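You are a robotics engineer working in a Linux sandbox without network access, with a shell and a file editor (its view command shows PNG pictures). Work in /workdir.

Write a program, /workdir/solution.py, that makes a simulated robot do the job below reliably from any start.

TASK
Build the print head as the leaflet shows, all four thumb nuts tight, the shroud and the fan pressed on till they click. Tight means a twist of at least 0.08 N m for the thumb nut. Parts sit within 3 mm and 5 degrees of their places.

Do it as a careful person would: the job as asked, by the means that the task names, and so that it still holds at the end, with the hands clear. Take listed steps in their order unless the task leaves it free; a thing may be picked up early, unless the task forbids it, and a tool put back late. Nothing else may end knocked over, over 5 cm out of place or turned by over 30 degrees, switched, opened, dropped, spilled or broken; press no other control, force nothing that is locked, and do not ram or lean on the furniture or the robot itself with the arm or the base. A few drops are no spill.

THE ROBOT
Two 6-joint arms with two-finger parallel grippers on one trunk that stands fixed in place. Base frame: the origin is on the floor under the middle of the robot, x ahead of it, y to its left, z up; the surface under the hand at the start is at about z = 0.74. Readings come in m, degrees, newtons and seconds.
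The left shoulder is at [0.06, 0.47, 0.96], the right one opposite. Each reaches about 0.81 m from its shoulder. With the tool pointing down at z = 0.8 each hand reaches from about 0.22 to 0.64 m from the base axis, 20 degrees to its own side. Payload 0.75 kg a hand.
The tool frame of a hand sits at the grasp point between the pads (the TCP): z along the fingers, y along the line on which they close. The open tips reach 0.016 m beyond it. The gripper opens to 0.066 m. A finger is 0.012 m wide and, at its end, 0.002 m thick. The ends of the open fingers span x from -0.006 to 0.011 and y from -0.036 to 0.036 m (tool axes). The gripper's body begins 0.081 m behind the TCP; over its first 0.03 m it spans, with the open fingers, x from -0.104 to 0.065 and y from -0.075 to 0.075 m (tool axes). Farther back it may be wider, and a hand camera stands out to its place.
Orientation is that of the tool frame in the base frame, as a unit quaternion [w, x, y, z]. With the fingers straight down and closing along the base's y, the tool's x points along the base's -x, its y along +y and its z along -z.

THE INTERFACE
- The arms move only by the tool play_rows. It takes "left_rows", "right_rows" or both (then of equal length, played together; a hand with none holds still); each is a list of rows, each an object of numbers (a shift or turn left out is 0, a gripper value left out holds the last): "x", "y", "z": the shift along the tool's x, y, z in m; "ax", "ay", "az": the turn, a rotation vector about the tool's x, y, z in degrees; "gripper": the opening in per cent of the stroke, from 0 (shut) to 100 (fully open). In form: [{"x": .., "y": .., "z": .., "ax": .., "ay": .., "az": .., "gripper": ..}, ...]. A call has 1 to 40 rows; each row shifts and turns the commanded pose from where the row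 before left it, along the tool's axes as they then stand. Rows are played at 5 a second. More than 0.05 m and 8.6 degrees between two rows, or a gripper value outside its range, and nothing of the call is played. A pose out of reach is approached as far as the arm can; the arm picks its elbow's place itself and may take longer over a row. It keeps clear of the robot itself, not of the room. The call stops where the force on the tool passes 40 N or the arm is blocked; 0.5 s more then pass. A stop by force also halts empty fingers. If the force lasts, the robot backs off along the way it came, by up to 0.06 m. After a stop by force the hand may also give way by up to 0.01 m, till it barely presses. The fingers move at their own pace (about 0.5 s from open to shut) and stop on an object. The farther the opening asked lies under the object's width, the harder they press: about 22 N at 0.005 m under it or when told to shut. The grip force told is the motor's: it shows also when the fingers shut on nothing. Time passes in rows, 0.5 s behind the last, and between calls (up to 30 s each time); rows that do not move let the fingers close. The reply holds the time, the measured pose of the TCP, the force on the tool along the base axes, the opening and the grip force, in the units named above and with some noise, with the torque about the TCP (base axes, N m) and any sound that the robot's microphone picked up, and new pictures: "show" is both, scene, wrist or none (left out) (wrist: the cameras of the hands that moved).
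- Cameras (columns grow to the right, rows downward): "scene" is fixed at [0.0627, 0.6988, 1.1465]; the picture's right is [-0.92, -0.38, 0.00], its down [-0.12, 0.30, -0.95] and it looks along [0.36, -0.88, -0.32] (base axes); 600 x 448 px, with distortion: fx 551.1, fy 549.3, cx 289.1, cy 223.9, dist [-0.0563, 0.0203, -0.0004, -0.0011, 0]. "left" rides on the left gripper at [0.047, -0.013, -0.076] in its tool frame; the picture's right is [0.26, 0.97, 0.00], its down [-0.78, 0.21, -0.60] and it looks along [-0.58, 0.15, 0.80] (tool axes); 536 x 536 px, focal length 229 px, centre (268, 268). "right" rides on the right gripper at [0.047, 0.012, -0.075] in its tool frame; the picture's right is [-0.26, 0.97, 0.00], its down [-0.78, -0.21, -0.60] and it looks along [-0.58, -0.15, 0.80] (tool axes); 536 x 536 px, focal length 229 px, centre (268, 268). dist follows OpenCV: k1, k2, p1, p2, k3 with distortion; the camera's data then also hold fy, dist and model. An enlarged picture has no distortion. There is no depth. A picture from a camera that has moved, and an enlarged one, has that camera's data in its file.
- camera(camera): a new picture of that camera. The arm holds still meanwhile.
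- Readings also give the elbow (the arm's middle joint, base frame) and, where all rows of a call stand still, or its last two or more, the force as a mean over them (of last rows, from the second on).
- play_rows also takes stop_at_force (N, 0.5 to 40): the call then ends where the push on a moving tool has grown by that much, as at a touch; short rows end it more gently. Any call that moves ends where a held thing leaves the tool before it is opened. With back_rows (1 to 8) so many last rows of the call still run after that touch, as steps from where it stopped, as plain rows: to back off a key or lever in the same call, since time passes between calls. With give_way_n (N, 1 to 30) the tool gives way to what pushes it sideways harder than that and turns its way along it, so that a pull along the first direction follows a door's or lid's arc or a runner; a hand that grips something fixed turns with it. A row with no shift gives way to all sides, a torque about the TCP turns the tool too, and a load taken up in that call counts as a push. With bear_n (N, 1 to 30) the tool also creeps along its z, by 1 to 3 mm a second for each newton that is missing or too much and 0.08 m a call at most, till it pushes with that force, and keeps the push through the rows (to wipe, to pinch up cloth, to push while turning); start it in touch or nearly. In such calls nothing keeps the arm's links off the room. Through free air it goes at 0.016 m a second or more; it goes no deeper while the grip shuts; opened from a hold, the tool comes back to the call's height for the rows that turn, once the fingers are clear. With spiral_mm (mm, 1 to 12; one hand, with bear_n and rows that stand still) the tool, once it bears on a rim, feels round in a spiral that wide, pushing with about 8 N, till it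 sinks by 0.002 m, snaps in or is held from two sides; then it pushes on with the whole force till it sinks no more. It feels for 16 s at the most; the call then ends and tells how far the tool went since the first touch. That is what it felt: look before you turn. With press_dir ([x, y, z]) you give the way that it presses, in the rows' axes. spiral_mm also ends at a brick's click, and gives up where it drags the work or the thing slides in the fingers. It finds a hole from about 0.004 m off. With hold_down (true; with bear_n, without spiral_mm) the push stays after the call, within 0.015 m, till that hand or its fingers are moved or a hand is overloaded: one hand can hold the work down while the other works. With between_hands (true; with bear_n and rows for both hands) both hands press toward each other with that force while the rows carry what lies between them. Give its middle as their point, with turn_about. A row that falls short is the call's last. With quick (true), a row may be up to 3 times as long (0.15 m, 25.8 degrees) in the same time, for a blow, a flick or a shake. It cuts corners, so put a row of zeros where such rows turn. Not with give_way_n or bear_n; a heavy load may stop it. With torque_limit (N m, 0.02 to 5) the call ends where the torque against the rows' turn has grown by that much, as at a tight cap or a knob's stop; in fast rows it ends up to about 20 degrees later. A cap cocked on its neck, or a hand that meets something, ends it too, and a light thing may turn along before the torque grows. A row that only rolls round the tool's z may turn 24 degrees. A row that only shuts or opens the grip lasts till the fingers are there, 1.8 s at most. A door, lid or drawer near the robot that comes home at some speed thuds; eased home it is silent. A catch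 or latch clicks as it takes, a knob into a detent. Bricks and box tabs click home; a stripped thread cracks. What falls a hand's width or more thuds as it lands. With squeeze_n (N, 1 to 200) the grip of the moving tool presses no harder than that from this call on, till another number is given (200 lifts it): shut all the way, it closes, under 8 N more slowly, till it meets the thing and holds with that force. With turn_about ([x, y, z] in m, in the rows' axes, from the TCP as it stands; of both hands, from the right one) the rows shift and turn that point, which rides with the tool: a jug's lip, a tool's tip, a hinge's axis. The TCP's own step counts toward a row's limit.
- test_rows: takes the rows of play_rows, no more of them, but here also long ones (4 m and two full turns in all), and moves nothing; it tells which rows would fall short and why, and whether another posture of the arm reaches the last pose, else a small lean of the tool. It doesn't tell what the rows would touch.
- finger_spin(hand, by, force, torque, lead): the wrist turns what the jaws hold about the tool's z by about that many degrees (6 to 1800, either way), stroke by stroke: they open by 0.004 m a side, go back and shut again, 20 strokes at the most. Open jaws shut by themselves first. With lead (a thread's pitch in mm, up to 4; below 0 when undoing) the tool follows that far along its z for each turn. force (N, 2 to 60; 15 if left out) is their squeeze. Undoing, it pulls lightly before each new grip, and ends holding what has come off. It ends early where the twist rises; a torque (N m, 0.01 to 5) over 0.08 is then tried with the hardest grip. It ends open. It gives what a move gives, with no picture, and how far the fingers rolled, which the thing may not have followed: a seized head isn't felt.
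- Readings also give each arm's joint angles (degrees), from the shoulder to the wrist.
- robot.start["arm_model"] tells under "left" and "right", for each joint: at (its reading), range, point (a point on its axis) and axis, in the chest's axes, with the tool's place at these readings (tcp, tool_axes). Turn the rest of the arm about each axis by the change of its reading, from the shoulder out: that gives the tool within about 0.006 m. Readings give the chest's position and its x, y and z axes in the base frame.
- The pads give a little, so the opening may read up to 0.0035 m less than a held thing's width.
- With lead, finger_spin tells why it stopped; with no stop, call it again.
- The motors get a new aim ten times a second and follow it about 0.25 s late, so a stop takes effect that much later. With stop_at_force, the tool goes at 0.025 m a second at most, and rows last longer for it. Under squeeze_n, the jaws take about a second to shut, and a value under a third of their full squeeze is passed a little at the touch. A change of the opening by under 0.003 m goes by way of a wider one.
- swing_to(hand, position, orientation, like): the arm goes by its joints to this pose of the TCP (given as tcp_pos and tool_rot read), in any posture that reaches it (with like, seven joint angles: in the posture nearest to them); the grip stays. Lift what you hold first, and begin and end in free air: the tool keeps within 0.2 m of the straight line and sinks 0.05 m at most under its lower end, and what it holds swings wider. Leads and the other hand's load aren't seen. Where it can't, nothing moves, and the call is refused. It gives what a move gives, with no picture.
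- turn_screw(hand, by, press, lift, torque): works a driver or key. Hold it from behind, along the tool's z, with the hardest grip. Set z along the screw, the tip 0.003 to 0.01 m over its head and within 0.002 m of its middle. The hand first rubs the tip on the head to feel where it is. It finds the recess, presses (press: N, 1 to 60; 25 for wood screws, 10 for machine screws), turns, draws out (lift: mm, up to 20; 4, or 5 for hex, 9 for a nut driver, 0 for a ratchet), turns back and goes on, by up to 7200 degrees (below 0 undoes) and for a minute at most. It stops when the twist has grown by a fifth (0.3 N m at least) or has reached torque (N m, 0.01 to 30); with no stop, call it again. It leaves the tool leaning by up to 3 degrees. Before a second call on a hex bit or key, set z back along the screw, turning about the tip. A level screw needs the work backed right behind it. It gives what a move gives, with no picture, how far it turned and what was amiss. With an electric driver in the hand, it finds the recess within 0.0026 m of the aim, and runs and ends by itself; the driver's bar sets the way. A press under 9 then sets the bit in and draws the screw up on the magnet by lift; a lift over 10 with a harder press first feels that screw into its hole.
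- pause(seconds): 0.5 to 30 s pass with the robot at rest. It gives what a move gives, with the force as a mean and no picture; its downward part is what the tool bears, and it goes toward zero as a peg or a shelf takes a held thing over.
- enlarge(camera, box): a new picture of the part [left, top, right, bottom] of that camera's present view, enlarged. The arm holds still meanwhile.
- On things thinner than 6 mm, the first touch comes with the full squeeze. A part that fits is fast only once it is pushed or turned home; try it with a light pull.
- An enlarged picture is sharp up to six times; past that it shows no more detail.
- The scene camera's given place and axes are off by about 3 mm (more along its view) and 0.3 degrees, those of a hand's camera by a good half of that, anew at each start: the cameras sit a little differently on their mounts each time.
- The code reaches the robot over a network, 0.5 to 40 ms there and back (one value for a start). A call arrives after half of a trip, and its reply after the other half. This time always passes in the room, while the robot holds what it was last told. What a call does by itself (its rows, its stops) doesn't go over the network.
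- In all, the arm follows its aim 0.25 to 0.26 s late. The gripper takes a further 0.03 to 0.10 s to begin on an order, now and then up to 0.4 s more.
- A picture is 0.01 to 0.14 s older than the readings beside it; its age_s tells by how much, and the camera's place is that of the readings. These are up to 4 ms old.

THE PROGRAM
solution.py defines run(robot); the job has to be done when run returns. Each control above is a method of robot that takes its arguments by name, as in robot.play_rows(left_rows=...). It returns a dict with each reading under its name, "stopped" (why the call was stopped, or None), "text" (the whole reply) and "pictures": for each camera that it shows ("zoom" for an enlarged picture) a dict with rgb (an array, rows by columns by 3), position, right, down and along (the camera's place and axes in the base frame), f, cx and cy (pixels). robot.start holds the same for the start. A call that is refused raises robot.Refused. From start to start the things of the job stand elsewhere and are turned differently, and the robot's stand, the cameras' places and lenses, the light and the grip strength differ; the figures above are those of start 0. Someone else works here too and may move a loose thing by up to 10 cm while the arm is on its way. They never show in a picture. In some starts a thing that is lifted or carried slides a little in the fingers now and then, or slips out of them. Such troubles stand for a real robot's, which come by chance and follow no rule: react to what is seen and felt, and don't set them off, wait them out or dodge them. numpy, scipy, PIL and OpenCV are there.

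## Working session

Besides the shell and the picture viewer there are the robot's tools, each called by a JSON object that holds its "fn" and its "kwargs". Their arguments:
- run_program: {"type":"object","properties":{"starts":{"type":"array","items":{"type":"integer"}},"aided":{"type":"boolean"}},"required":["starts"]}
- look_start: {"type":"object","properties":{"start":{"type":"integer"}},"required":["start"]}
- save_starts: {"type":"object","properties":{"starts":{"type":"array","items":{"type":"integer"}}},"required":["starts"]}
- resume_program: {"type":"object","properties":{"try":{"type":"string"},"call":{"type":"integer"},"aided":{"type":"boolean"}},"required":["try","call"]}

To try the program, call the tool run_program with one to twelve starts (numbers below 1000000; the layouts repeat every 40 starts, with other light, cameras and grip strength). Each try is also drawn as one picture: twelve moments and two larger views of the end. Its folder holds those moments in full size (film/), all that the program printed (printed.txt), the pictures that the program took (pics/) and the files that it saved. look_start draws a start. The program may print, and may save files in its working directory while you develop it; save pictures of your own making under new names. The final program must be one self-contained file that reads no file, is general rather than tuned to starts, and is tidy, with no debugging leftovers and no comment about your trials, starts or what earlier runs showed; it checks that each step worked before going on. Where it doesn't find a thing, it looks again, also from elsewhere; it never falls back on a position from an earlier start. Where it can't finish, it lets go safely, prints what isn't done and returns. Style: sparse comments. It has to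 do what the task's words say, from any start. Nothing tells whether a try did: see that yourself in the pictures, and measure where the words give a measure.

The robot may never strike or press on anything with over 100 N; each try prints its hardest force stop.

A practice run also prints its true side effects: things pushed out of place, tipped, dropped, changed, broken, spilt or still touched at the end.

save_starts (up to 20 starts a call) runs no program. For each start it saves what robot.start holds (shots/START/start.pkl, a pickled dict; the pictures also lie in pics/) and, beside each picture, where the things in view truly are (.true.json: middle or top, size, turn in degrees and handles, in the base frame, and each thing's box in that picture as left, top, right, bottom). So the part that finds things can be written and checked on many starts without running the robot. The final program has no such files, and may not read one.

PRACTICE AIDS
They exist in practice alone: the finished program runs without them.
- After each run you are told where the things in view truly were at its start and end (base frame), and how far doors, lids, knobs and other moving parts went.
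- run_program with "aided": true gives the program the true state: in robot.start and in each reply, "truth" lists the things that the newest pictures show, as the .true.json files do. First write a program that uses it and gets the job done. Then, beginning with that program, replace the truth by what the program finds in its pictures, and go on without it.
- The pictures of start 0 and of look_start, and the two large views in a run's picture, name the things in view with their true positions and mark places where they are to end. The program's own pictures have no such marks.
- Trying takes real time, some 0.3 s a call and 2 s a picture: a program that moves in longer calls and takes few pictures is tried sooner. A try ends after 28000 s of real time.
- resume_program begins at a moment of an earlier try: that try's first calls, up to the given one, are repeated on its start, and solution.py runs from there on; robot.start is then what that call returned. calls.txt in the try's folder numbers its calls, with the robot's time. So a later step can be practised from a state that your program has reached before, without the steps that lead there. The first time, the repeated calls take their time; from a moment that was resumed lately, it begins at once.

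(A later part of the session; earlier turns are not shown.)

```bash
cd /workdir; cat src/kin.py src/arm.py
```

```text
import numpy as np
from scipy.spatial.transform import Rotation


def rot(v):
    v = np.asarray(v, float)
    a = np.sqrt(v @ v)
    if a < 1e-12:
        return np.eye(3)
    x, y, z = v / a
    K = np.array([[0, -z, y], [z, 0, -x], [-y, x, 0]])
    return np.eye(3) + np.sin(a) * K + (1 - np.cos(a)) * K @ K


def rotvec(R):
    return Rotation.from_matrix(R).as_rotvec()


def frame(p=(0, 0, 0), R=None):
    T = np.eye(4)
    T[:3, 3] = p
    if R is not None:
        T[:3, :3] = R
    return T


def inv(T):
    return frame(-T[:3, :3].T @ T[:3, 3], T[:3, :3].T)


def apply(T, pts):
    return np.asarray(pts, float) @ T[:3, :3].T + T[:3, 3]


def gap(A, B):
    return np.r_[A[:3, 3] - B[:3, 3], rotvec(A[:3, :3] @ B[:3, :3].T)]


class Chain:
    def __init__(self, start, side):
        m = start['arm_model'][side]
        self.used = [0, 1, 3, 4, 5, 6]
        chest = np.array(start['chest position'])
        self.q0 = np.radians(m['at'])[self.used]
        self.limits = np.radians(m['range'])[self.used]
        self.points = np.array(m['point'])[self.used] + chest
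        self.axes = np.array(m['axis'])[self.used]
        self.axes /= np.linalg.norm(self.axes, axis=1)[:, None]
        self.home = frame(m['tcp'] + chest, Rotation.from_matrix(np.array(m['tool_axes']).T).as_matrix())
        S, E, W = self.points[[1, 2, 4]]
        self.upper, self.fore, self.hand = (np.linalg.norm(v) for v in (E - S, W - E, self.home[:3, 3] - W))
        self.stretch = self.upper + self.fore

    @property
    def clockwise(self):
        return np.sign(self.axes[5] @ self.home[:3, 2])

    def links(self, q):
        T, points, axes = np.eye(4), [], []
        for p, a, d in zip(self.points, self.axes, q - self.q0):
            points.append(apply(T, p))
            axes.append(T[:3, :3] @ a)
            R = rot(a * d)
            T = T @ frame(p - R @ p, R)
        return T @ self.home, np.array(points), np.array(axes)

    def fk(self, q):
        return self.links(q)[0]

    def jacobian(self, q):
        T, points, axes = self.links(q)
        return T, np.vstack([np.cross(axes, T[:3, 3] - points).T, axes.T])

    def ik(self, goal, q):
        q = q.copy()
        for _ in range(40):
            T, J = self.jacobian(q)
            e = gap(goal, T)
            if np.abs(e).max() < 1e-6:
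                break
            step = np.linalg.solve(J.T @ J + 1e-6 * np.eye(6), J.T @ e)
            q += step * min(1, 0.3 / np.abs(step).max())
        return q

    def closed_ik(self, goal, margin):
        """The elbow-up posture with an unrolled forearm; None where the wrist is out of reach."""
        S, W, upper, fore = self.points[1], self.points[4], self.upper, self.fore
        to = goal[:3, 3] - goal[:3, 2] * self.hand - S
        if not 0.2 < np.linalg.norm(to) < self.stretch - 0.004 - margin:
            return None

        def angles(v):
            d = np.linalg.norm(v)
            lift = np.arcsin(v[2] / d) + np.arccos((upper ** 2 + d * d - fore ** 2) / (2 * upper * d))
            return np.array([np.arctan2(v[1], v[0]) * self.axes[0, 2], -lift, -np.arccos((upper ** 2 + fore ** 2 - d * d) / (2 * upper * fore))])

        q = self.q0.copy()
        q[:3] += angles(to) - angles(W - S)
        q[3] = 0
        T, _, axes = self.links(q)
        for j, k in ((4, 2), (5, 0)):
            a, b = (v - axes[j] * (v @ axes[j]) for v in (T[:3, k], goal[:3, k]))
            q[j] += np.arctan2(axes[j] @ np.cross(a, b), a @ b)
            T, _, axes = self.links(q)
        q = self.ik(goal, q)
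        return q if np.abs(gap(goal, self.fk(q))).max() < 1e-4 else None

    def read(self, reply, side):
        """Joint angles from a reply, sharpened by the finer reading of the TCP."""
        coarse = np.radians(reply[side + '_joint angles'])[self.used]
        T, J = self.jacobian(coarse)
        w = np.r_[[1 / 1e-4] * 3, [1 / 1e-3] * 3, [1 / 7e-4] * 6]
        b = np.r_[gap(read_pose(reply, side), T), np.zeros(6)]
        return coarse + np.linalg.lstsq(np.vstack([J, np.eye(6)]) * w[:, None], b * w, rcond=None)[0]


def read_pose(reply, side):
    w, x, y, z = reply[side + '_tool_rot']
    return frame(reply[side + '_tcp_pos'], Rotation.from_quat([x, y, z, w]).as_matrix())


TABLE = 0.74
STROKE = 0.066
DOWN = np.diag([-1.0, 1, -1])
UP = np.array([0, 0, 1.0])


def shifted(T, d):
    return frame(d) @ T


def turned(yaw):
    return frame(R=rot([0, 0, yaw]))


def heading(T):
    return np.arctan2(T[1, 0], T[0, 0])


def camera_pose(pic):
    return frame(pic['position'], Rotation.from_matrix(np.array([pic['right'], pic['down'], pic['along']]).T).as_matrix())


def opening(width):
    return {'gripper': float(np.clip(width / STROKE * 100, 0, 100))}


def hand_parts(T, width):
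    return [(SHAPES['finger+'], T @ frame([0, width / 2, 0])), (SHAPES['finger-'], T @ frame([0, -width / 2, 0]))]


class Setback(Exception):
    """Something went otherwise than planned; a fresh look may put it right."""


class Filter:
    """A Kalman filter over the errors of both arms and the places of the parts."""

    def __init__(self):
        self.x, self.P = np.zeros(0), np.zeros((0, 0))

    def add(self, mean, sigma):
        n = len(self.x)
        self.x = np.r_[self.x, mean]
        self.P = np.pad(self.P, (0, len(mean)))
        self.P[n:, n:] = np.diag(np.square(sigma))
        return slice(n, len(self.x))

    def reset(self, at, mean, sigma):
        self.x[at], self.P[at], self.P[:, at] = mean, 0, 0
        self.loosen(at, sigma)

    def loosen(self, at, sigma):
        self.P[at, at] += np.diag(np.square(sigma))

    def fade(self, at, keep, sigma):
        self.x[at] *= keep
        self.P[at] *= keep
        self.P[:, at] *= keep
        self.loosen(at, sigma * np.sqrt(1 - keep ** 2))

    def update(self, H, info, pull):
        PH = self.P @ H.T
        K = PH @ np.linalg.inv(np.eye(len(H)) + info @ H @ PH)
        self.x += K @ pull
        self.P -= K @ info @ PH.T
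        self.P = (self.P + self.P.T) / 2


class Arm:
    """One arm: where its hand truly is, and moves that make up for the joints' friction."""

    GIVE = np.radians([0.66, 0.66, 0.34, 0.9, 0.87, 2])
    LOADED = 0.22
    LOCAL = np.r_[[0.0009] * 3, [0.004] * 3]

    def __init__(self, robot, side, filt):
        self.robot, self.side, self.filt = robot, side, filt
        self.chain = Chain(robot.start, side)
        self.sign = 1 if side == 'left' else -1
        self.shoulder = self.chain.points[1]
        self.aim = None
        self.take(robot.start)
        self.q_seen = self.q
        self.q_mid = self.chain.ik(frame([0.42, 0.18 * self.sign, TABLE + 0.06], rot([0, 0, -0.7 * self.sign]) @ DOWN), self.q)
        self.mid, self.J_mid = self.chain.jacobian(self.q_mid)
        self.offsets = filt.add(np.zeros(6), np.radians([0.7, 0.7, 1.2, 2.5, 2.5, 3]))
        self.shift = filt.add(np.zeros(3), [0.004] * 3)
        self.mounting = filt.add(np.zeros(6), [0.0008] * 3 + [0.003] * 3)
        self.local = filt.add(np.zeros(6), self.LOCAL)
        pic = robot.start['pictures'][side]
        self.eye = inv(self.chain.fk(self.q)) @ camera_pose(pic)
        self.lens = pic['f'], np.array([pic['cx'], pic['cy']]), np.array(pic['rgb'].shape[1::-1])
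        self.wood, self.held, self.parked, self.clicked = None, None, False, False

    def model(self):
        x = self.filt.x
        dq, local, mount = x[self.offsets], x[self.local], x[self.mounting]
        shift = x[self.shift] + local[:3] + self.mid[:3, 3] - self.chain.fk(self.q_mid + dq)[:3, 3]
        return dq, shift, rot(local[3:]), frame(mount[:3], rot(mount[3:]))

    def pose(self, q=None):
        dq, shift, R, mount = self.model()
        T = self.chain.fk((self.q if q is None else q) + dq)
        return frame(T[:3, 3] + shift, R @ T[:3, :3]) @ mount

    def slopes(self, point):
        """How the hand's true pose, taken at a point, changes with the filter's state."""
        T, J = self.chain.jacobian(self.q + self.filt.x[self.offsets])
        H = np.zeros((6, len(self.filt.x)))
        H[:, self.offsets] = J
        H[:3, self.offsets] -= self.J_mid[:3]
        H[:3, self.shift] = np.eye(3)
        H[:, self.mounting] = np.kron(np.eye(2), T[:3, :3])
        H[:, self.local] = np.eye(6)
        H[:3] += np.cross(H[3:].T, point - T[:3, 3]).T
        return H

    def solve(self, goal, margin=0.0):
        """Joint readings that bring the hand to a true pose, or None."""
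        dq, shift, R, mount = self.model()
        T = goal @ inv(mount)
        q = self.chain.closed_ik(frame(T[:3, 3] - shift, R.T @ T[:3, :3]), margin)
        if q is None:
            return None
        q = q - dq
        q[5] = (q[5] + np.pi) % (2 * np.pi) - np.pi
        room = np.minimum(q - self.chain.limits[:, 0], self.chain.limits[:, 1] - q)
        return q if room.min() > 0.015 + 3.5 * margin else None

    def take(self, reply):
        """Keep the readings; the torques tell how far each joint's command, its aim, is ahead of it."""
        side = self.side
        self.q, self.width = self.chain.read(reply, side), reply[side + '_grip_width']
        self.force = np.array(reply.get(side + '_mean force', reply[side + '_force']))
        _, points, axes = self.chain.links(self.q)
        self.torques = -np.r_[np.cross(axes, points[4] - points)[:3] @ self.force, axes[3:] @ reply[side + '_ft_torque']]
        felt = self.q + self.lag(self.torques)
        known = self.aim is not None and not reply.get('stopped') and np.abs(felt - self.aim).max() < 0.03
        self.aim = 0.55 * felt + 0.45 * self.aim if known else felt
        return reply

    def lag(self, torques):
        soft = np.clip(self.GIVE * torques, *self.dead_band(self.q) * 1.25)
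        return soft + (self.GIVE * torques - soft) * self.LOADED

    def dead_band(self, q):
        """How far each joint's command must lead, backward and forward, for it to slide."""
        r = self.lever(q)
        return np.radians([[-0.14, -0.34 - 2.41 * r, -0.44, -0.05, -0.18, -0.11], [0.14, 0.22 + 1.19 * r, 0.33, 0.05, 0.18, 0.11]])

    def lever(self, q):
        points = self.chain.links(q)[1]
        return np.linalg.norm((points[4] - points[1])[:2])

    @property
    def press(self):
        """The force with which the hand bears down, once it has been sent downward."""
        return (self.torques[1] - 1.15 * self.dead_band(self.q)[1, 1] / self.GIVE[1]) / self.lever(self.q)

    def play(self, rows, **kw):
        self.parked = False
        reply = self.take(self.robot.play_rows(**{self.side + '_rows': rows}, **kw))
        stopped = reply['stopped']
        self.clicked |= any(word in str(reply.get('heard')) for word in ('snap', 'click'))
        if stopped:  #DBG
            print('  STOP', self.side, stopped)  #DBG
        if self.held and self.width < self.held.width / 2:
            kind, self.held = self.held.kind, None
            raise Setback('the %s slipped out' % kind)
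        return not stopped

    def rows(self, aims):
        rows = []
        for a, b in zip([self.aim] + aims, aims):
            e = gap(self.chain.fk(b), self.chain.fk(a))
            n = int(max(np.linalg.norm(e[:3]) / 0.046, np.linalg.norm(e[3:]) / 0.145, np.abs(b - a).max() / 0.145)) + 1
            poses = [self.chain.fk(q) for q in np.linspace(a, b, n + 1)]
            for A, B in zip(poses, poses[1:]):
                D = inv(A) @ B
                rows.append(dict(zip(('x', 'y', 'z', 'ax', 'ay', 'az'), np.r_[D[:3, 3], np.degrees(rotvec(D[:3, :3]))].tolist())))
        return rows

    def send(self, rows, aim, **kw):
        for i in range(0, len(rows), 40):
            self.aim = aim
            if not self.play(rows[i:i + 40], **kw):
                return False
        return True

    def follow(self, path, grip=None, still=2, **kw):
        """Go through joint readings, one to a row; each joint is led by its dead band."""
        slack, last, aims = self.aim - self.q, self.q, []
        before = self.q, self.torques, self.aim  #DBG
        for q in path:
            going = np.abs(q - last) > np.radians(0.03)
            slack = np.where(going, np.where(q > last, *self.dead_band(q)[::-1]), slack)
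            last = np.where(going, q, last)
            aims.append(last + slack)
        rows = self.rows(aims)
        if grip is not None:
            rows[0].update(opening(grip))
        done = self.send(rows + [{}] * still, aims[-1], **kw)
        dbg.move(self, before, path, [before[2]] + aims, still, 0)  #DBG
        return done

    def lean(self, force, then=()):
        """Bear straight down on what the hand touches, or with no force take the weight off it; more rows may follow."""
        torques = -self.chain.jacobian(self.q)[1][2] * force
        torques[1] += bool(force) * 1.15 * self.dead_band(self.q)[1, 1] / self.GIVE[1]
        aim = self.q + self.lag(torques)
        return self.send(self.rows([aim]) + list(then), aim)

    def bear(self, force):
        """Lean on what the hand touches till the press is there."""
        self.lean(force)
        for _ in range(4):
            missing = force - self.press
            if abs(missing) < 1.5 + force / 20:
                break
            aim = self.aim - 0.35 * self.GIVE * self.chain.jacobian(self.q)[1][2] * missing
            self.send(self.rows([aim]), aim)
        print('    bear', force, 'press %.1f' % self.press, self.force)  #DBG

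    def line(self, goal, step=0.015, start=None):
        """Joint readings along a straight line to a true pose."""
        start = self.pose() if start is None else start
        e = gap(goal, start)
        n = int(max(np.linalg.norm(e[:3]) / step, np.linalg.norm(e[3:]) / 0.12)) + 1
        path = [self.solve(frame(start[:3, 3] + e[:3] * t, rot(e[3:] * t) @ start[:3, :3])) for t in np.arange(1, n + 1) / n]
        return [q for q in path if q is not None]

    def move(self, goal, step=0.015, **kw):
        path = self.line(goal, step)
        return bool(path) and self.follow(path, **kw)

    def miss(self, goal, point):
        now = self.pose()
        return np.r_[apply(goal, point) - apply(now, point), gap(goal, now)[3:]]

    def nudge(self, goal, point):
        """A small level correction, made with the joints that have little friction."""
        T, J = self.chain.jacobian(self.q)
        J[:3] += np.cross(J[3:].T, T[:3, :3] @ point).T
        w, free = np.r_[5000, 5000, 0, 100, 100, 300], [0, 3, 4, 5]
        A = np.vstack([J[:, free] * w[:, None], np.diag([300, 100, 100, 60])])
        q = self.q.copy()
        q[free] += np.linalg.lstsq(A, np.r_[self.miss(goal, point) * w, np.zeros(4)], rcond=None)[0]
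        return self.follow([q])

    def settle(self, goal, point, across=0.0007, height=0.0015, lean=0.025, tries=8):
        for left in range(tries, -1, -1):
            e = self.miss(goal, point)
            print('    settle', (e * MM).round(2))  #DBG
            level = abs(e[2]) < height and np.abs(e[3:]).max() < lean
            if level and np.hypot(*e[:2]) < across:
                return True
            if left:
                self.nudge(goal, point) if level and np.hypot(*e[:2]) < 0.003 else self.move(goal)
        return False

    @property
    def twist(self):
        """The clockwise torque of the last joint, its own friction included."""
        return self.torques[5] * self.chain.clockwise

    @property
    def wound(self):
        return self.q[5] * self.chain.clockwise

    def roll(self, turn, step=23.9, before=(), after=(), **kw):
        """Turn the last joint alone, clockwise."""
        n = int(abs(np.degrees(turn)) / step) + 1
        rows = [*before, *[{'az': np.degrees(turn) / n}] * n, *after]
        return self.send(rows, self.aim + np.eye(6)[5] * turn * self.chain.clockwise, **kw)

    def jaws(self, width, **kw):
        return self.play([opening(width)], **kw)

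    def picture(self, box=None):
        if box is None:
            pic = self.robot.camera(camera=self.side)['pictures'][self.side]
        else:
            pic = self.robot.enlarge(camera=self.side, box=[int(v) for v in box])['pictures']['zoom']
        e = gap(self.chain.fk(self.q), self.chain.fk(self.q_seen))
        keep = np.exp(-np.linalg.norm(e[:3]) / 0.15 - np.linalg.norm(e[3:]) / 2 - 0.01)
        self.filt.fade(self.local, keep, self.LOCAL)
        self.q_seen = self.q
        view = View(pic, self.pose() @ self.eye, self.wood)
        if self.wood is None and box is None:
            self.wood = view.wood
        return view

    def box_around(self, points, least=80):
        """A square of the hand's picture that holds points given in the hand's frame."""
        c = apply(inv(self.eye), points)
        f, centre, size = self.lens
        uv = c[:, :2] / c[:, 2:] * f + centre
        half = min(max(least / 2, np.ptp(uv, axis=0).max() / 2 + 10), size.min() / 2)
        mid = np.clip((uv.min(0) + uv.max(0)) / 2, half, size - half)
        return np.r_[mid - half, mid + half]

    def box_at(self, point, radius):
        return self.box_around(apply(inv(self.pose()), point + radius * np.vstack([np.eye(3), -np.eye(3)])), 90)

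    def blockers(self, T=None, margin=0.001):
        T = self.pose() if T is None else T
        out = [(shape, F, margin) for shape, F in hand_parts(T, self.width)]
        if self.held:
            out.append((self.held.shape, T @ self.held.grip, 0.0015))
        return out

    def fit_fingers(self, views):
        """Find how the camera truly sits to the fingers, from pictures of the open hand."""
        tips = Shape.joined([(shape, T) for shape, T in hand_parts(np.eye(4), STROKE)])
        tips.weight = tips.weight * (tips.pts[:, 2] > -0.025)
        fits = []
        for view in views:
            T, view.T = view.T, self.eye
            tries = []
            for z in (-0.004, 0, 0.004):
                for x, y in ((0, 0), (0.002, 0), (-0.002, 0), (0, 0.002), (0, -0.002)):
                    body = Body(tips, np.eye(4), spread([0.003] * 3 + [0.001] * 3))
                    body.T = frame([x - z / 2, y, z])
                    tries.append(refine(view, body))
            fits.append(max(tries, key=lambda b: b.score))
            view.T = T
        best = max(b.score for b in fits)
        error = np.median([gap(b.T, np.eye(4)) for b in fits if b.score > best - 0.1], axis=0)
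        print('fingers', self.side, [round(b.score, 2) for b in fits], (np.array([b.T[:3, 3] for b in fits]) * 1000).round(1).tolist())  #DBG
        self.eye = inv(frame(error[:3], rot(error[3:]))) @ self.eye
```

```bash
cd /workdir; cat src/plan.py src/job.py
```

```text
PAD = np.array([0.0035, 0, 0.012])
TIPS = np.array([(x, 0, 0.016) for x in (-0.0013, 0.0085)])
PASS = {'plate': 0.42, 'mount': 0.45, 'hotend': 0.35, 'shroud': 0.45, 'fan': 0.45, 'wheel': 0.5, 'nut': 0.5, 'round': 0.45, 'hex': 0.45}
ROUND = ('round', 'wheel', 'nut')
ANY = range(0, 360, 15)
# Where the fingers may close on each kind: place (mm), headings (degrees), width and height of the tips (mm).
GRIPS = {
    'round': [((0, 0), ANY, 12, 1.5)],
    'hex': [((0, 0), range(0, 360, 60), 12, 1.5)],
    'wheel': [((0, 0), ANY, 24, 2)],
    'nut': [((0, 0), ANY, 19.4, 3.5)],
    'mount': [((0, 4), (90, 270), 29.8, 10)],
    'hotend': [((0, 2), (90, 270), 22, 12)],
    'shroud': [((0, 0), range(0, 360, 90), 46, 19)],
    'fan': [((0, 0), range(0, 360, 90), 40, 3)],
    'plate': [(at, ANY, 5, DECK + 8) for at in POSTS],
}
# More of them, good enough to bring a far part nearer.
ROUGH_GRIPS = {
    'hex': [((0, 0), [a for a in ANY if a % 60], 12.6, 1.5)],
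    'fan': [((0, 0), range(45, 360, 90), 54, 2.5)],
    'mount': [((x, y), (0, 180), 20, 2.5) for x in (-35, 35) for y in (-30, 30)],
}
TURNS = {'round': ANY, 'hex': ANY, 'wheel': ANY, 'nut': ANY, 'mount': [0], 'hotend': [0], 'shroud': [0, 180], 'fan': range(0, 360, 90)}
STEEPEST = {'round': 20, 'hex': 20, 'wheel': 20, 'nut': 0, 'mount': 20, 'hotend': 20, 'shroud': 10, 'fan': 10}


class Grasp:
    """The hand's pose T on a part; with a sideways lean it comes at the pose onto, and the part rolls into line."""

    def __init__(self, kind, at, yaw, width, height, tilt, lean=0, rough=False):
        R = rot([0, 0, np.radians(yaw)]) @ rot([0, -np.radians(tilt), 0]) @ DOWN
        pad = R @ (PAD - [0.003 * (kind == 'nut' and not tilt), 0, 0])
        self.T = frame([at[0] / 1000 - pad[0], at[1] / 1000 - pad[1], height / 1000 - (TIPS @ R[2]).min()], R)
        pivot = frame(apply(self.T, PAD) * [1, 1, 0] + UP * height / 1000)
        self.onto = pivot @ frame(R=rot(np.cross(R[:, 1], UP) * np.radians(lean))) @ inv(pivot) @ self.T
        self.width, self.tilt, self.lean = width / 1000, tilt, lean
        self.opening = min(self.width + 0.018, STROKE)
        self.cost = (tilt / 15) ** 2 + 0.3 * (tilt != 0) + abs(lean) / 3 + 3 * rough


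def grasps(kind, steepest, higher=0):
    tilts = [t for t in (0, 10, -10, 20, -20, 30, -30, 38, 44, 48) if abs(t) <= steepest]
    rough = ROUGH_GRIPS.get(kind, []) if steepest > 20 else []
    leans = (0, 12, -12, 24, -24) if kind == 'hotend' and steepest > 20 else (0,)
    return [Grasp(kind, at, yaw, width, height + higher, tilt, lean, (at, yaws, width, height) in rough)
            for at, yaws, width, height in GRIPS[kind] + rough for yaw in yaws for tilt in tilts for lean in leans]


def strain(arm, T):
    """A quick measure of how awkward poses are for an arm."""
    out = T[..., :3, 3] - T[..., :3, 2] * arm.chain.hand - arm.shoulder
    length = np.linalg.norm(out, axis=-1)
    spare = arm.chain.stretch - length
    x, y = -T[..., 0, 0], -T[..., 1, 0]
    roll = np.arctan2(out[..., 0] * y - out[..., 1] * x, out[..., 0] * x + out[..., 1] * y)
    return np.where((spare > 0.006) & (length > 0.27), 0.04 / np.maximum(spare, 0.006) + 9 * (spare < 0.012) + 0.12 * roll ** 2, np.inf)


def workable(bench, arm, T, width, part, cache):
    """The added cost of a pose once reach and neighbours are checked; infinite where it won't do."""
    key = (arm.side, round(width, 4), *np.round(T[:3] + 1e-7, 4).ravel())
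    if key not in cache:
        cache[key] = np.inf
        for margin, cost in ((0.006, 0), (0.0015, 9)):
            if all(arm.solve(shifted(T, UP * z), margin) is not None for z in (0, 0.045)):
                room = bench.room(shifted(T, UP * 0.003), width, part)
                if room > 0.002:
                    cache[key] = cost + 0.012 / room - 1
                break
    return cache[key]


def plan_move(bench, part, seats, steepest, cache, worth=None, limit=np.inf):
    """The best (cost, arm, grasp, seat) that takes a part to one of the seats; worth adds a cost by the hand's poses there."""
    stack = max(T[2, 3] for _, T in bench.pieces) * 1000 - DECK + 3 if part is bench.plate and bench.pieces[1:] else 0
    options, source, choices = [], part.T, grasps(part.kind, steepest, min(stack, 22))
    for arm in bench.arms:
        for grasp in choices:
            first = grasp.cost + strain(arm, source @ grasp.onto) + 0.15 * arm.parked
            if first < limit:
                ends = seats @ grasp.T
                costs = first + strain(arm, ends) + (worth(ends) if worth else 0)
                options += [(costs[i], arm, grasp, seats[i]) for i in np.argsort(costs)[:12] if costs[i] < limit]
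    best = None
    for cost, arm, grasp, seat in sorted(options, key=lambda o: o[0]):
        if cost >= limit:
            break
        cost += workable(bench, arm, source @ grasp.onto, grasp.opening, part, cache)
        if cost < limit:
            cost += workable(bench, arm, seat @ grasp.T, grasp.width + 0.008, part, cache)
        if cost < limit and min(clearance(shape, F, part.shape, np.eye(4)) for shape, F in
                                hand_parts(grasp.onto, grasp.opening) + [(SHAPES['palm'], grasp.onto)]) > 0.002:
            limit, best = cost, (cost, arm, grasp, seat)
    return best


def upright(arm, points, height):
    """The strain of a hand that points straight down over these places."""
    poses = np.tile(np.eye(4), (len(points), 1, 1))
    out = points[:, :2] - arm.shoulder[:2]
    poses[:, :2, 0], poses[:, 2, 2] = -out, -1
    poses[:, :2, 3], poses[:, 2, 3] = points[:, :2], TABLE + height
    return strain(arm, poses)


def outline(part, T):
    return cv2.convexHull(apply(T, part.shape.corners)[:, :2].astype(np.float32))[:, 0]


def apart(hull, points):
    """How far points lie outside a convex outline, at the least."""
    side = np.roll(hull, -1, 0) - hull
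    normal = side[:, ::-1] * [1, -1] / (np.linalg.norm(side, axis=1)[:, None] + 1e-12)
    return (points @ normal.T - (normal * hull).sum(1)).max(1)


def plate_places(bench):
    """Places for the plate where the hands reach its posts well, each with the parts in its way; best first."""
    plate, places = bench.plate, []
    others = [(p, outline(p, p.T)) for p in bench.lying(plate)]
    poses = [frame([x, y, TABLE]) @ turned(heading(plate.T) + a) for x in np.arange(0.28, 0.47, 0.01)
             for y in np.arange(-0.2, 0.201, 0.0125) for a in np.radians([0, -22, 22])]
    for T in [plate.T] + poses:
        points = apply(T, np.c_[np.vstack([POSTS, [0, 0]]), np.zeros(5)] / 1000)
        costs = np.array([upright(arm, points, 0.09) for arm in bench.arms])
        cost = costs.min(0).sum() + 0.5 * np.minimum(costs.max(0), 3).sum() + 1.5 * (not np.allclose(T, plate.T))
        hull = outline(plate, T)
        if cost < np.inf and bench.table.holds(hull, 0.012):
            gaps = [(p, min(apart(hull, edge).min(), apart(edge, hull).min())) for p, edge in others]
            blocking = [p for p, d in gaps if d < 0.014]
            cost += sum(0.7 + 20 * p.shape.radius for p in blocking) + sum(0.3 for _, d in gaps if 0.014 <= d < 0.03)
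            places.append((cost, T, blocking))
    return sorted(places, key=lambda o: o[0])


def free_places(bench, part, arms, keep_free=None):
    """Poses on the table, clear of the rest, where one of these arms reaches a part well, and the cost of each."""
    points = np.array([(x, y, TABLE) for x in np.arange(0.2, 0.6, 0.0125) for y in np.arange(-0.36, 0.361, 0.0125)])
    span = np.linalg.norm(part.shape.corners[:, :2], axis=1).max()
    hulls = [outline(p, p.T) for p in bench.lying(part)] + ([] if keep_free is None else [keep_free])
    free = np.min([apart(hull, points[:, :2]) for hull in hulls] + [bench.table.margin(points) + 0.006], axis=0) - span
    costs = np.min([upright(arm, points, 0.06) for arm in arms], axis=0) * 3 + 2 * np.linalg.norm(points - part.T[:3, 3], axis=1)
    costs = np.where(free > 0.016, costs + 0.03 / np.clip(free, 0.01, 0.04), np.inf)
    turns = np.array([turned(heading(part.T) + a) for a in np.radians(range(0, 360, 20))])
    keep = np.flatnonzero(costs < np.inf)
    return np.array([frame(points[i]) @ turns for i in keep]).reshape(-1, 4, 4), np.repeat(costs[keep], len(turns))


def plan_relay(bench, part, arms, keep_free=None):
    seats, costs = free_places(bench, part, arms, keep_free)
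    return plan_move(bench, part, seats, 50, {}, lambda _: costs)


# Hand poses for the first look round: place, height, heading and tilt.
SURVEY = [(0.29, 0.17, 0.24, -0.2, 0), (0.42, 0.24, 0.22, -0.05, 0), (0.5, 0.2, 0.2, -0.15, 0.25),
          (0.4, 0.05, 0.15, -1.7, 0), (0.42, 0.27, 0.17, 2.0, 0)]
# The leaflet's steps: kind, seat above the deck and how far above it the part first meets the work (mm).
STEPS = ([(kind, (*at, 0), POST_TOP - DECK) for kind, at in zip(('round', 'round', 'hex', 'hex'), POSTS)]
         + [('wheel', (*at, 9.3), 26) for at in POSTS] + [('mount', (0, 0, 19.3), 16)] + [('nut', (*at, 27.5), 7.5) for at in POSTS]
         + [('hotend', (0, 3, 27.3), 12), ('shroud', (0, 0, 27.3), 10), ('fan', (0, 0, 53.3), 5)])


class Unfinished(Exception):
    pass


def survey(bench):
    """Find the parts and the free table, and learn from the pictures how each arm errs."""
    fingers = np.array([(x, k * y, z) for k in (-1, 1) for x, y, z in ((0, 0.04, 0.016), (0.02, 0.05, -0.02))])
    for arm in bench.arms:
        views, closeups = [], [arm.picture(arm.box_around(fingers))]
        for x, y, z, yaw, tilt in SURVEY:
            bench.travel(arm, frame([x, y * arm.sign, TABLE + z], rot([0, 0, yaw * arm.sign]) @ rot([0, -tilt, 0]) @ DOWN))
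            if not views:
                arm.fit_fingers(closeups + [arm.picture(arm.box_around(fingers))])
            views.append((bench.scan(arm), arm.q))
        for view, q in views:
            view.T = arm.pose(q) @ arm.eye
            bench.table.see(view, arm.blockers(arm.pose(q), 0.002))
    gather(bench, bench.plate.T[:2, 3])
    if bench.plate not in bench.parts:
        raise Unfinished('the plate was not found')
    for part in bench.lying():
        bench.table.cover(outline(part, part.T))


def look_out(bench, point, distance, roll):
    """Bring a hand's camera over a place on the table; gives that arm, or None."""
    for tilt in (0, 0.25, 0.5, 0.75):
        for arm in sorted(bench.arms, key=lambda a: (a.parked, -a.sign * point[1])):
            out = point - arm.shoulder[:2]
            R = rot([0, 0, np.arctan2(out[1], out[0])]) @ rot([0, -tilt, 0]) @ rot([0, 0, roll]) @ DOWN
            goal = frame([*point, TABLE] - R[:, 2] * distance, R)
            if arm.solve(goal, 0.01) is not None:
                bench.travel(arm, goal)
                return arm


def gather(bench, near):
    """Look from ever more places, and ever less choosily, till every loose part is known."""
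    doubted = []
    for least, distance, roll in ((0.5, 0.2, 0), (0.42, 0.17, 0.9), (0.35, 0.15, -0.9)):
        places = [near] + sorted((np.array([x, y]) for x in (0.28, 0.43, 0.58) for y in (-0.33, -0.11, 0.11, 0.33)),
                                 key=lambda p: np.linalg.norm(p - near))
        while places and bench.missing():
            print('  gather', bench.missing())  #DBG
            unsure = [p for p in bench.lying() if not p.sure and doubted.count(p) < 2]
            doubted += unsure[:1]
            arm = look_out(bench, unsure[0].T[:2, 3], 0.12, roll) if unsure else look_out(bench, places.pop(0), distance, roll)
            if arm:
                bench.scan(arm, least)


def recover(bench):
    """Lift the hands, find whatever is missing and lay down what they still hold."""
    bench.parts = [p for p in bench.parts if p.grip is None or any(arm.held is p for arm in bench.arms)]
    if all(arm.held is not bench.plate for arm in bench.arms):
        bench.plate.grip = None
    arm = min(bench.arms, key=lambda a: a.pose()[2, 3])
    near = arm.pose()[:2, 3]
    arm.move(shifted(arm.pose(), UP * 0.04))
    arm = look_out(bench, near, 0.15, 0)
    if arm:
        bench.scan(arm, 0.5)
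    gather(bench, near)
    if bench.plate not in bench.parts:
        raise Unfinished('the plate was not found again')
    for arm in bench.arms:
        if arm.held:
            put_away(bench, arm)


def site_plate(bench):
    """Bring the plate to where the hands can work on it, moving parts out of its way."""
    plate = bench.plate
    for _ in range(6):
        for _, T, blocking in plate_places(bench)[:20]:
            if np.allclose(T, plate.T):
                return
            plan = plan_move(bench, plate, T[None], 50, {}) if not blocking else plan_relay(bench, blocking[0], bench.arms, outline(plate, T))
            if plan:
                print('== site', T[:2, 3], [p.kind for p in blocking])  #DBG
                relay(bench, (blocking + [plate])[0], plan)
                break
        else:
            return


def build(bench, kind, seat, lead):
    posts = apply(bench.plate.T, np.c_[POSTS, np.zeros(4)] / 1000)
    if np.min([upright(arm, posts, 0.09) for arm in bench.arms], axis=0).max() > 3:
        site_plate(bench)
    arm, seat = fetch(bench, kind, frame((np.array(seat) + [0, 0, DECK]) / 1000))
    if kind == 'nut':
        work = Nut(bench, arm, seat, lead / 1000)
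        work.start()
        work.spin()
        if not work.tighten():
            raise Unfinished('a thumb nut would not get tight')
        return work.done()
    work, arm.clicked = Fitting(bench, arm, seat, lead / 1000), False
    work.insert()
    work.show()
    if kind in ('shroud', 'fan'):
        work.press((10, 18, 26, 32))
        print('    CLICKED', arm.clicked)  #DBG
    above = work.rests()
    if above is not None and above > 0.0025:
        work.press((6,))
        work.rests()
    work.done()


def persist(bench, action, *args):
    for attempt in range(10):
        try:
            if attempt:
                recover(bench)
            return action(bench, *args)
        except Setback as trouble:
            print('Trying again: %s.' % trouble)
    raise Unfinished('too many setbacks')


def run(robot):
    robot = dbg.robot = Spy(robot)  #DBG
    bench, steps = Bench(robot), list(STEPS)
    if STATE:  #DBG
        bench = dbg.restore(robot)  #DBG
        steps = steps[len(bench.pieces) - 1:]  #DBG
    try:
        if not STATE:  #DBG
            survey(bench)  #DEDENT
            dbg.save(bench, 'survey')  #DBG
        if len(bench.pieces) == 1:  #DBG
            persist(bench, site_plate)  #DEDENT
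        while steps:
            dbg.save(bench, steps[0][0])  #DBG
            persist(bench, build, *steps[0])
            steps.pop(0)
        print('The print head is built.')
    except (Unfinished, Setback, robot.Refused) as reason:
        print('Stopped: %s. Not fitted: %s.' % (reason, ', '.join(step[0] for step in steps)))
    for arm in bench.arms:
        try:
            if arm.held:
                put_away(bench, arm)
        except Setback as trouble:
            print('While laying a part down, %s.' % trouble)
        bench.park(arm)
    print('END clock %.0f calls %d real %.0f' % (dbg.clock, robot.calls, time.time() - dbg.t0))  #DBG
```

```bash
cd /workdir; cat src/bench.py
```

```text
KIT = {'plate': 1, 'mount': 1, 'hotend': 1, 'shroud': 1, 'fan': 1, 'wheel': 4, 'nut': 4, 'round': 2, 'hex': 2}
# The turn (degrees) after which each kind looks the same again.
PERIOD = {'plate': 360, 'mount': 360, 'hotend': 360, 'shroud': 180, 'fan': 90, 'hex': 60, 'wheel': 1, 'nut': 1, 'round': 1}


class Part:
    """A loose part; it rests on the table unless a hand holds it at the pose grip."""

    def __init__(self, kind, filt):
        self.kind, self.shape, self.filt = kind, SHAPES[kind], filt
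        self.at = filt.add(np.zeros(3), np.zeros(3))
        self.grip, self.width, self.sure = None, 0.0, False

    @property
    def T(self):
        x, y, yaw = self.filt.x[self.at]
        return frame([x, y, TABLE], rot([0, 0, yaw]))

    def put(self, T, shift, turn):
        self.filt.reset(self.at, [T[0, 3], T[1, 3], heading(T)], np.zeros(3))
        self.doubt(shift, turn)

    def doubt(self, shift, turn):
        self.filt.loosen(self.at, [shift, shift, turn * (self.kind not in ROUND)])


class Bench:
    """Both arms and what is known of the parts on the table."""

    def __init__(self, robot):
        self.filt, self.table = Filter(), Table()
        self.arms = [Arm(robot, side, self.filt) for side in ('left', 'right')]
        self.parts, self.loose = [], dict(KIT)
        self.plate = Part('plate', self.filt)
        self.pieces = [(self.plate.shape, np.eye(4))]

    def lying(self, but=None):
        return [p for p in self.parts if p.grip is None and p is not but]

    def missing(self):
        return [kind for kind, count in self.loose.items() if sum(p.kind == kind and p.sure for p in self.parts) < count]

    def linked(self, arm, view, part):
        """How a part's pose in a picture changes with the filter's state, and the noise that no fit gets below."""
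        at = part.T[:3, 3]
        H = -arm.slopes(at)
        H[[0, 1, 5], part.at] = np.eye(3)
        ray, depth = at - view.T[:3, 3], view.project(at)[1][2]
        edge, span = 0.00008 + 0.25 * depth / view.f, part.shape.radius
        noise = np.diag([edge ** 2] * 3 + [(edge / span) ** 2] * 3)
        noise[:3, :3] += np.outer(ray, ray) / (ray @ ray) * (edge * depth / span) ** 2
        return H, noise

    def learn(self, arm, view, part, body):
        H, noise = self.linked(arm, view, part)
        damp = np.linalg.inv(np.eye(6) + body.info @ noise)
        self.filt.update(H, damp @ body.info, damp @ (body.info @ gap(body.T, part.T) + body.pull))

    def sight(self, arm, view, part):
        """Match one part in a picture and learn from it where the part and the hand are."""
        view.T, T = arm.pose() @ arm.eye, part.T
        uv, c = view.project(apply(T, part.shape.centre))
        size = part.shape.radius * view.f / max(c[2], 0.01)
        if c[2] < 0.02 or size < 4 or (uv < -size).any() or (uv > view.size + size).any():
            return None
        H, noise = self.linked(arm, view, part)
        others = [(p.shape, p.T, 0.001) for p in self.lying(part) if np.linalg.norm(p.T[:2, 3] - T[:2, 3]) < 0.15]
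        cov = H @ self.filt.P @ H.T + noise / 4
        n = int(np.sqrt(cov[5, 5]) / 0.04) * (part.kind not in ROUND)
        body = locate(view, part.shape, T, cov, arm.blockers() + others, np.arange(-n, n + 1) * 0.1)
        good = body.count >= 16 and body.score > PASS[part.kind] and body.surprise < 30
        dbg.fit(view, part, body, good, T)  #DBG
        if good:
            self.learn(arm, view, part, body)
        return good if body.count >= 16 else None

    def look(self, arm, box=None):
        """Take a picture; tells for each part whether it was found (None: out of sight)."""
        view = arm.picture(box)
        found = {part: self.sight(arm, view, part) for part in sorted(self.lying(), key=lambda p: -p.shape.radius)}
        view.T = arm.pose() @ arm.eye
        dbg.view(view, arm)  #DBG
        return view, found

    def check(self, arm, part):
        """Look that a part is still where it was, or forget it."""
        if self.look(arm)[1][part]:
            return
        part.doubt(0.003, 0.05)
        if not self.look(arm, arm.box_at(apply(part.T, part.shape.centre), part.shape.radius + 0.015))[1][part]:
            self.parts.remove(part)
            raise Setback('the %s is not where it was' % part.kind)

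    def identify(self, arm, at, kinds):
        """Enlarge a spot, fit these kinds to it and keep the best that passes as a part."""
        shapes = {kind: self.plate.shape if kind == 'plate' else SHAPES[kind] for kind in kinds}
        view = arm.picture(arm.box_at(at, max(s.radius for s in shapes.values()) * 1.1 + 0.006))
        blockers = arm.blockers() + [(p.shape, p.T, 0.001) for p in self.lying() if np.linalg.norm(p.T[:3, 3] - at) < 0.15]
        H, fits = arm.slopes(at), []
        for kind, shape in shapes.items():
            centre = view.on_plane(view.project(at)[0], TABLE + min(shape.centre[2], 0.01))
            uv, c = view.project(centre)
            poses = [frame([*centre[:2], TABLE]) @ turned(a) for a in np.radians(np.arange(0, PERIOD[kind], 6))]
            cov = H @ self.filt.P @ H.T + spread([0.004, 0.004, 0.001, 0.01, 0.01, 0.1 * (kind not in ROUND)])
            for _, k, shift in search(view, shape, poses, int((0.5 * shape.radius + 0.002) * view.f / c[2]), blockers, 1.5 + view.f / 900)[:6]:
                body = Body(shape, shifted(poses[k], view.on_plane(uv + shift, centre[2]) - centre), cov, blockers)
                body.colour = coloured(view, refine(view, body, (7, 6, 5, 4, 3, 2, 2)))
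                dbg.cand(kind, body)  #DBG
                if body.count >= 30 and body.score > PASS[kind] + 0.02 and body.colour > 0.6 and body.surprise < 25:
                    fits.append((body.score + 0.2 * body.colour, kind, body))
        dbg.view(view, arm)  #DBG
        if fits:
            _, kind, body = max(fits, key=lambda f: f[0])
            part = self.plate if kind == 'plate' else Part(kind, self.filt)
            centre = apply(body.T, part.shape.centre)
            part.put(shifted(body.T, view.on_plane(view.project(centre)[0], TABLE + part.shape.centre[2]) - centre), 0.1, 0.5)
            self.learn(arm, view, part, body)
            self.parts = [p for p in self.parts if p is not part] + [part]
            part.sure = body.score > 0.75
            print('  found', kind, part.T[:2, 3] * 1000, '%.0f' % np.degrees(heading(part.T)), '%.2f %.2f' % (body.score, body.colour))  #DBG

    def scan(self, arm, least=0.55):
        """Take a picture; confirm or forget the parts that it should show, and take in new ones."""
        view, found = self.look(arm)
        for part in found:
            centre = apply(part.T, part.shape.centre)
            doubtful = found[part] is False or found[part] is None and not part.sure
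            if doubtful and view.open_to(centre[None], arm.blockers(margin=0.004), 12)[0] and view.steep(centre):
                found[part] = self.sight(arm, arm.picture(arm.box_at(centre, part.shape.radius + 0.012)), part)
                if found[part] is False:
                    print('  forget', part.kind, part.T[:2, 3] * 1000)  #DBG
                    self.parts.remove(part)
            part.sure |= bool(found[part])
        view.T = arm.pose() @ arm.eye
        for uv, kinds in self.table.spots(view, arm.blockers(margin=0.002), least):
            at = view.on_plane(uv, TABLE + 0.003)
            kinds = [kind for kind in kinds if kind in self.missing()]
            near = min(np.linalg.norm((at - a.shoulder)[:2]) for a in self.arms) < 0.77
            if kinds and near and view.open_to(at[None], [(p.shape, p.T, 0.004) for p in self.lying()])[0]:
                dbg.spot(at, kinds)  #DBG
                self.identify(arm, at, kinds)
                view.T = arm.pose() @ arm.eye
        self.parts = [p for p in self.parts if p.sure or p.kind in self.missing()]
        return view

    def fit_grip(self, arm, view, sigma):
        part, T = arm.held, view.T
        view.T = arm.eye
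        lever = np.eye(6)
        lever[:3, 3:] = np.cross(np.eye(3), part.grip[:3, 3] - PAD).T
        cov = lever @ spread(sigma) @ lever.T
        body = locate(view, part.shape, part.grip, cov, [(s, F, 0.0006) for s, F in hand_parts(np.eye(4), arm.width)])
        dbg.grip(view, part, body, arm)  #DBG
        view.T = T
        if body.score > PASS[part.kind]:
            part.grip = body.T
        return body.score > PASS[part.kind]

    def room(self, T, width, part=None, within=0.012):
        """The least distance between a hand at this pose and anything on the bench."""
        pieces = hand_parts(T, width) + [(SHAPES['palm'], T)]
        palm = apply(T, SHAPES['palm'].corners)
        height = palm[:, 2] - TABLE
        # Tall things stand at the back of the table, leaning away.
        least = min(within, height.min() - 0.005, (self.table.margin(palm) + 0.5 * height + (palm[:, 0] < 0.6)).min())
        for other in self.lying(part):
            place = other.T
            for shape, F in pieces:
                least = min(least, clearance(shape, F, other.shape, place, within))
        return least

    def rise(self, arm, T, margin):
        """How far a hand at this pose must rise to pass over what lies there."""
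        pieces = hand_parts(T, arm.width) + [(SHAPES['palm'], T)] + ([(arm.held.shape, T @ arm.held.grip)] if arm.held else [])
        pts = np.vstack([apply(F, shape.pts[::3]) for shape, F in pieces])
        need = TABLE - pts[:, 2].min()
        for other in self.lying():
            near = np.linalg.norm(pts[:, :2] - apply(other.T, other.shape.centre)[:2], axis=1) < other.shape.radius + 0.02
            if near.any():
                need = max(need, TABLE + other.shape.corners[:, 2].max() - pts[near, 2].min())
        return need + margin

    def travel(self, arm, goal, grip=None):
        """Go to a pose, over whatever lies between."""
        for other in self.arms:
            if other is not arm and not other.parked:
                self.park(other)
        if not self.swing(arm, goal, grip):
            raise Setback('the %s arm did not get through' % arm.side)

    def swing(self, arm, goal, grip=None):
        end = arm.solve(goal)
        if end is None:
            return False
        start, margin = arm.pose(), 0.014 if arm.held else 0.025
        n = int(max(np.linalg.norm(gap(goal, start)[:3]) / 0.04, np.abs(end - arm.q).max() / 0.13)) + 1
        joints = np.linspace(arm.q, end, n + 1)
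        poses = [arm.pose(q) for q in joints]
        level = np.linspace(start[2, 3], goal[2, 3], n + 1)
        need = np.array([T[2, 3] + self.rise(arm, T, margin) for T in poses])
        need = np.max([need, np.r_[need[1:], 0], np.r_[0, need[:-1]]], axis=0)
        if n < 2:
            need[:] = 0
        path = [arm.chain.ik(shifted(arm.chain.fk(q), UP * (z - T[2, 3])), q) for q, T, z in zip(joints, poses, np.maximum(level, need))]
        if need[0] < start[2, 3]:
            path = path[1:]
        if need[-1] > goal[2, 3]:
            path.append(end)
        return arm.follow(path, grip)

    def park(self, arm):
        self.swing(arm, frame([0.33, 0.4 * arm.sign, TABLE + 0.2], rot([0, 0, -0.25 * arm.sign]) @ DOWN))
        arm.parked = True
```

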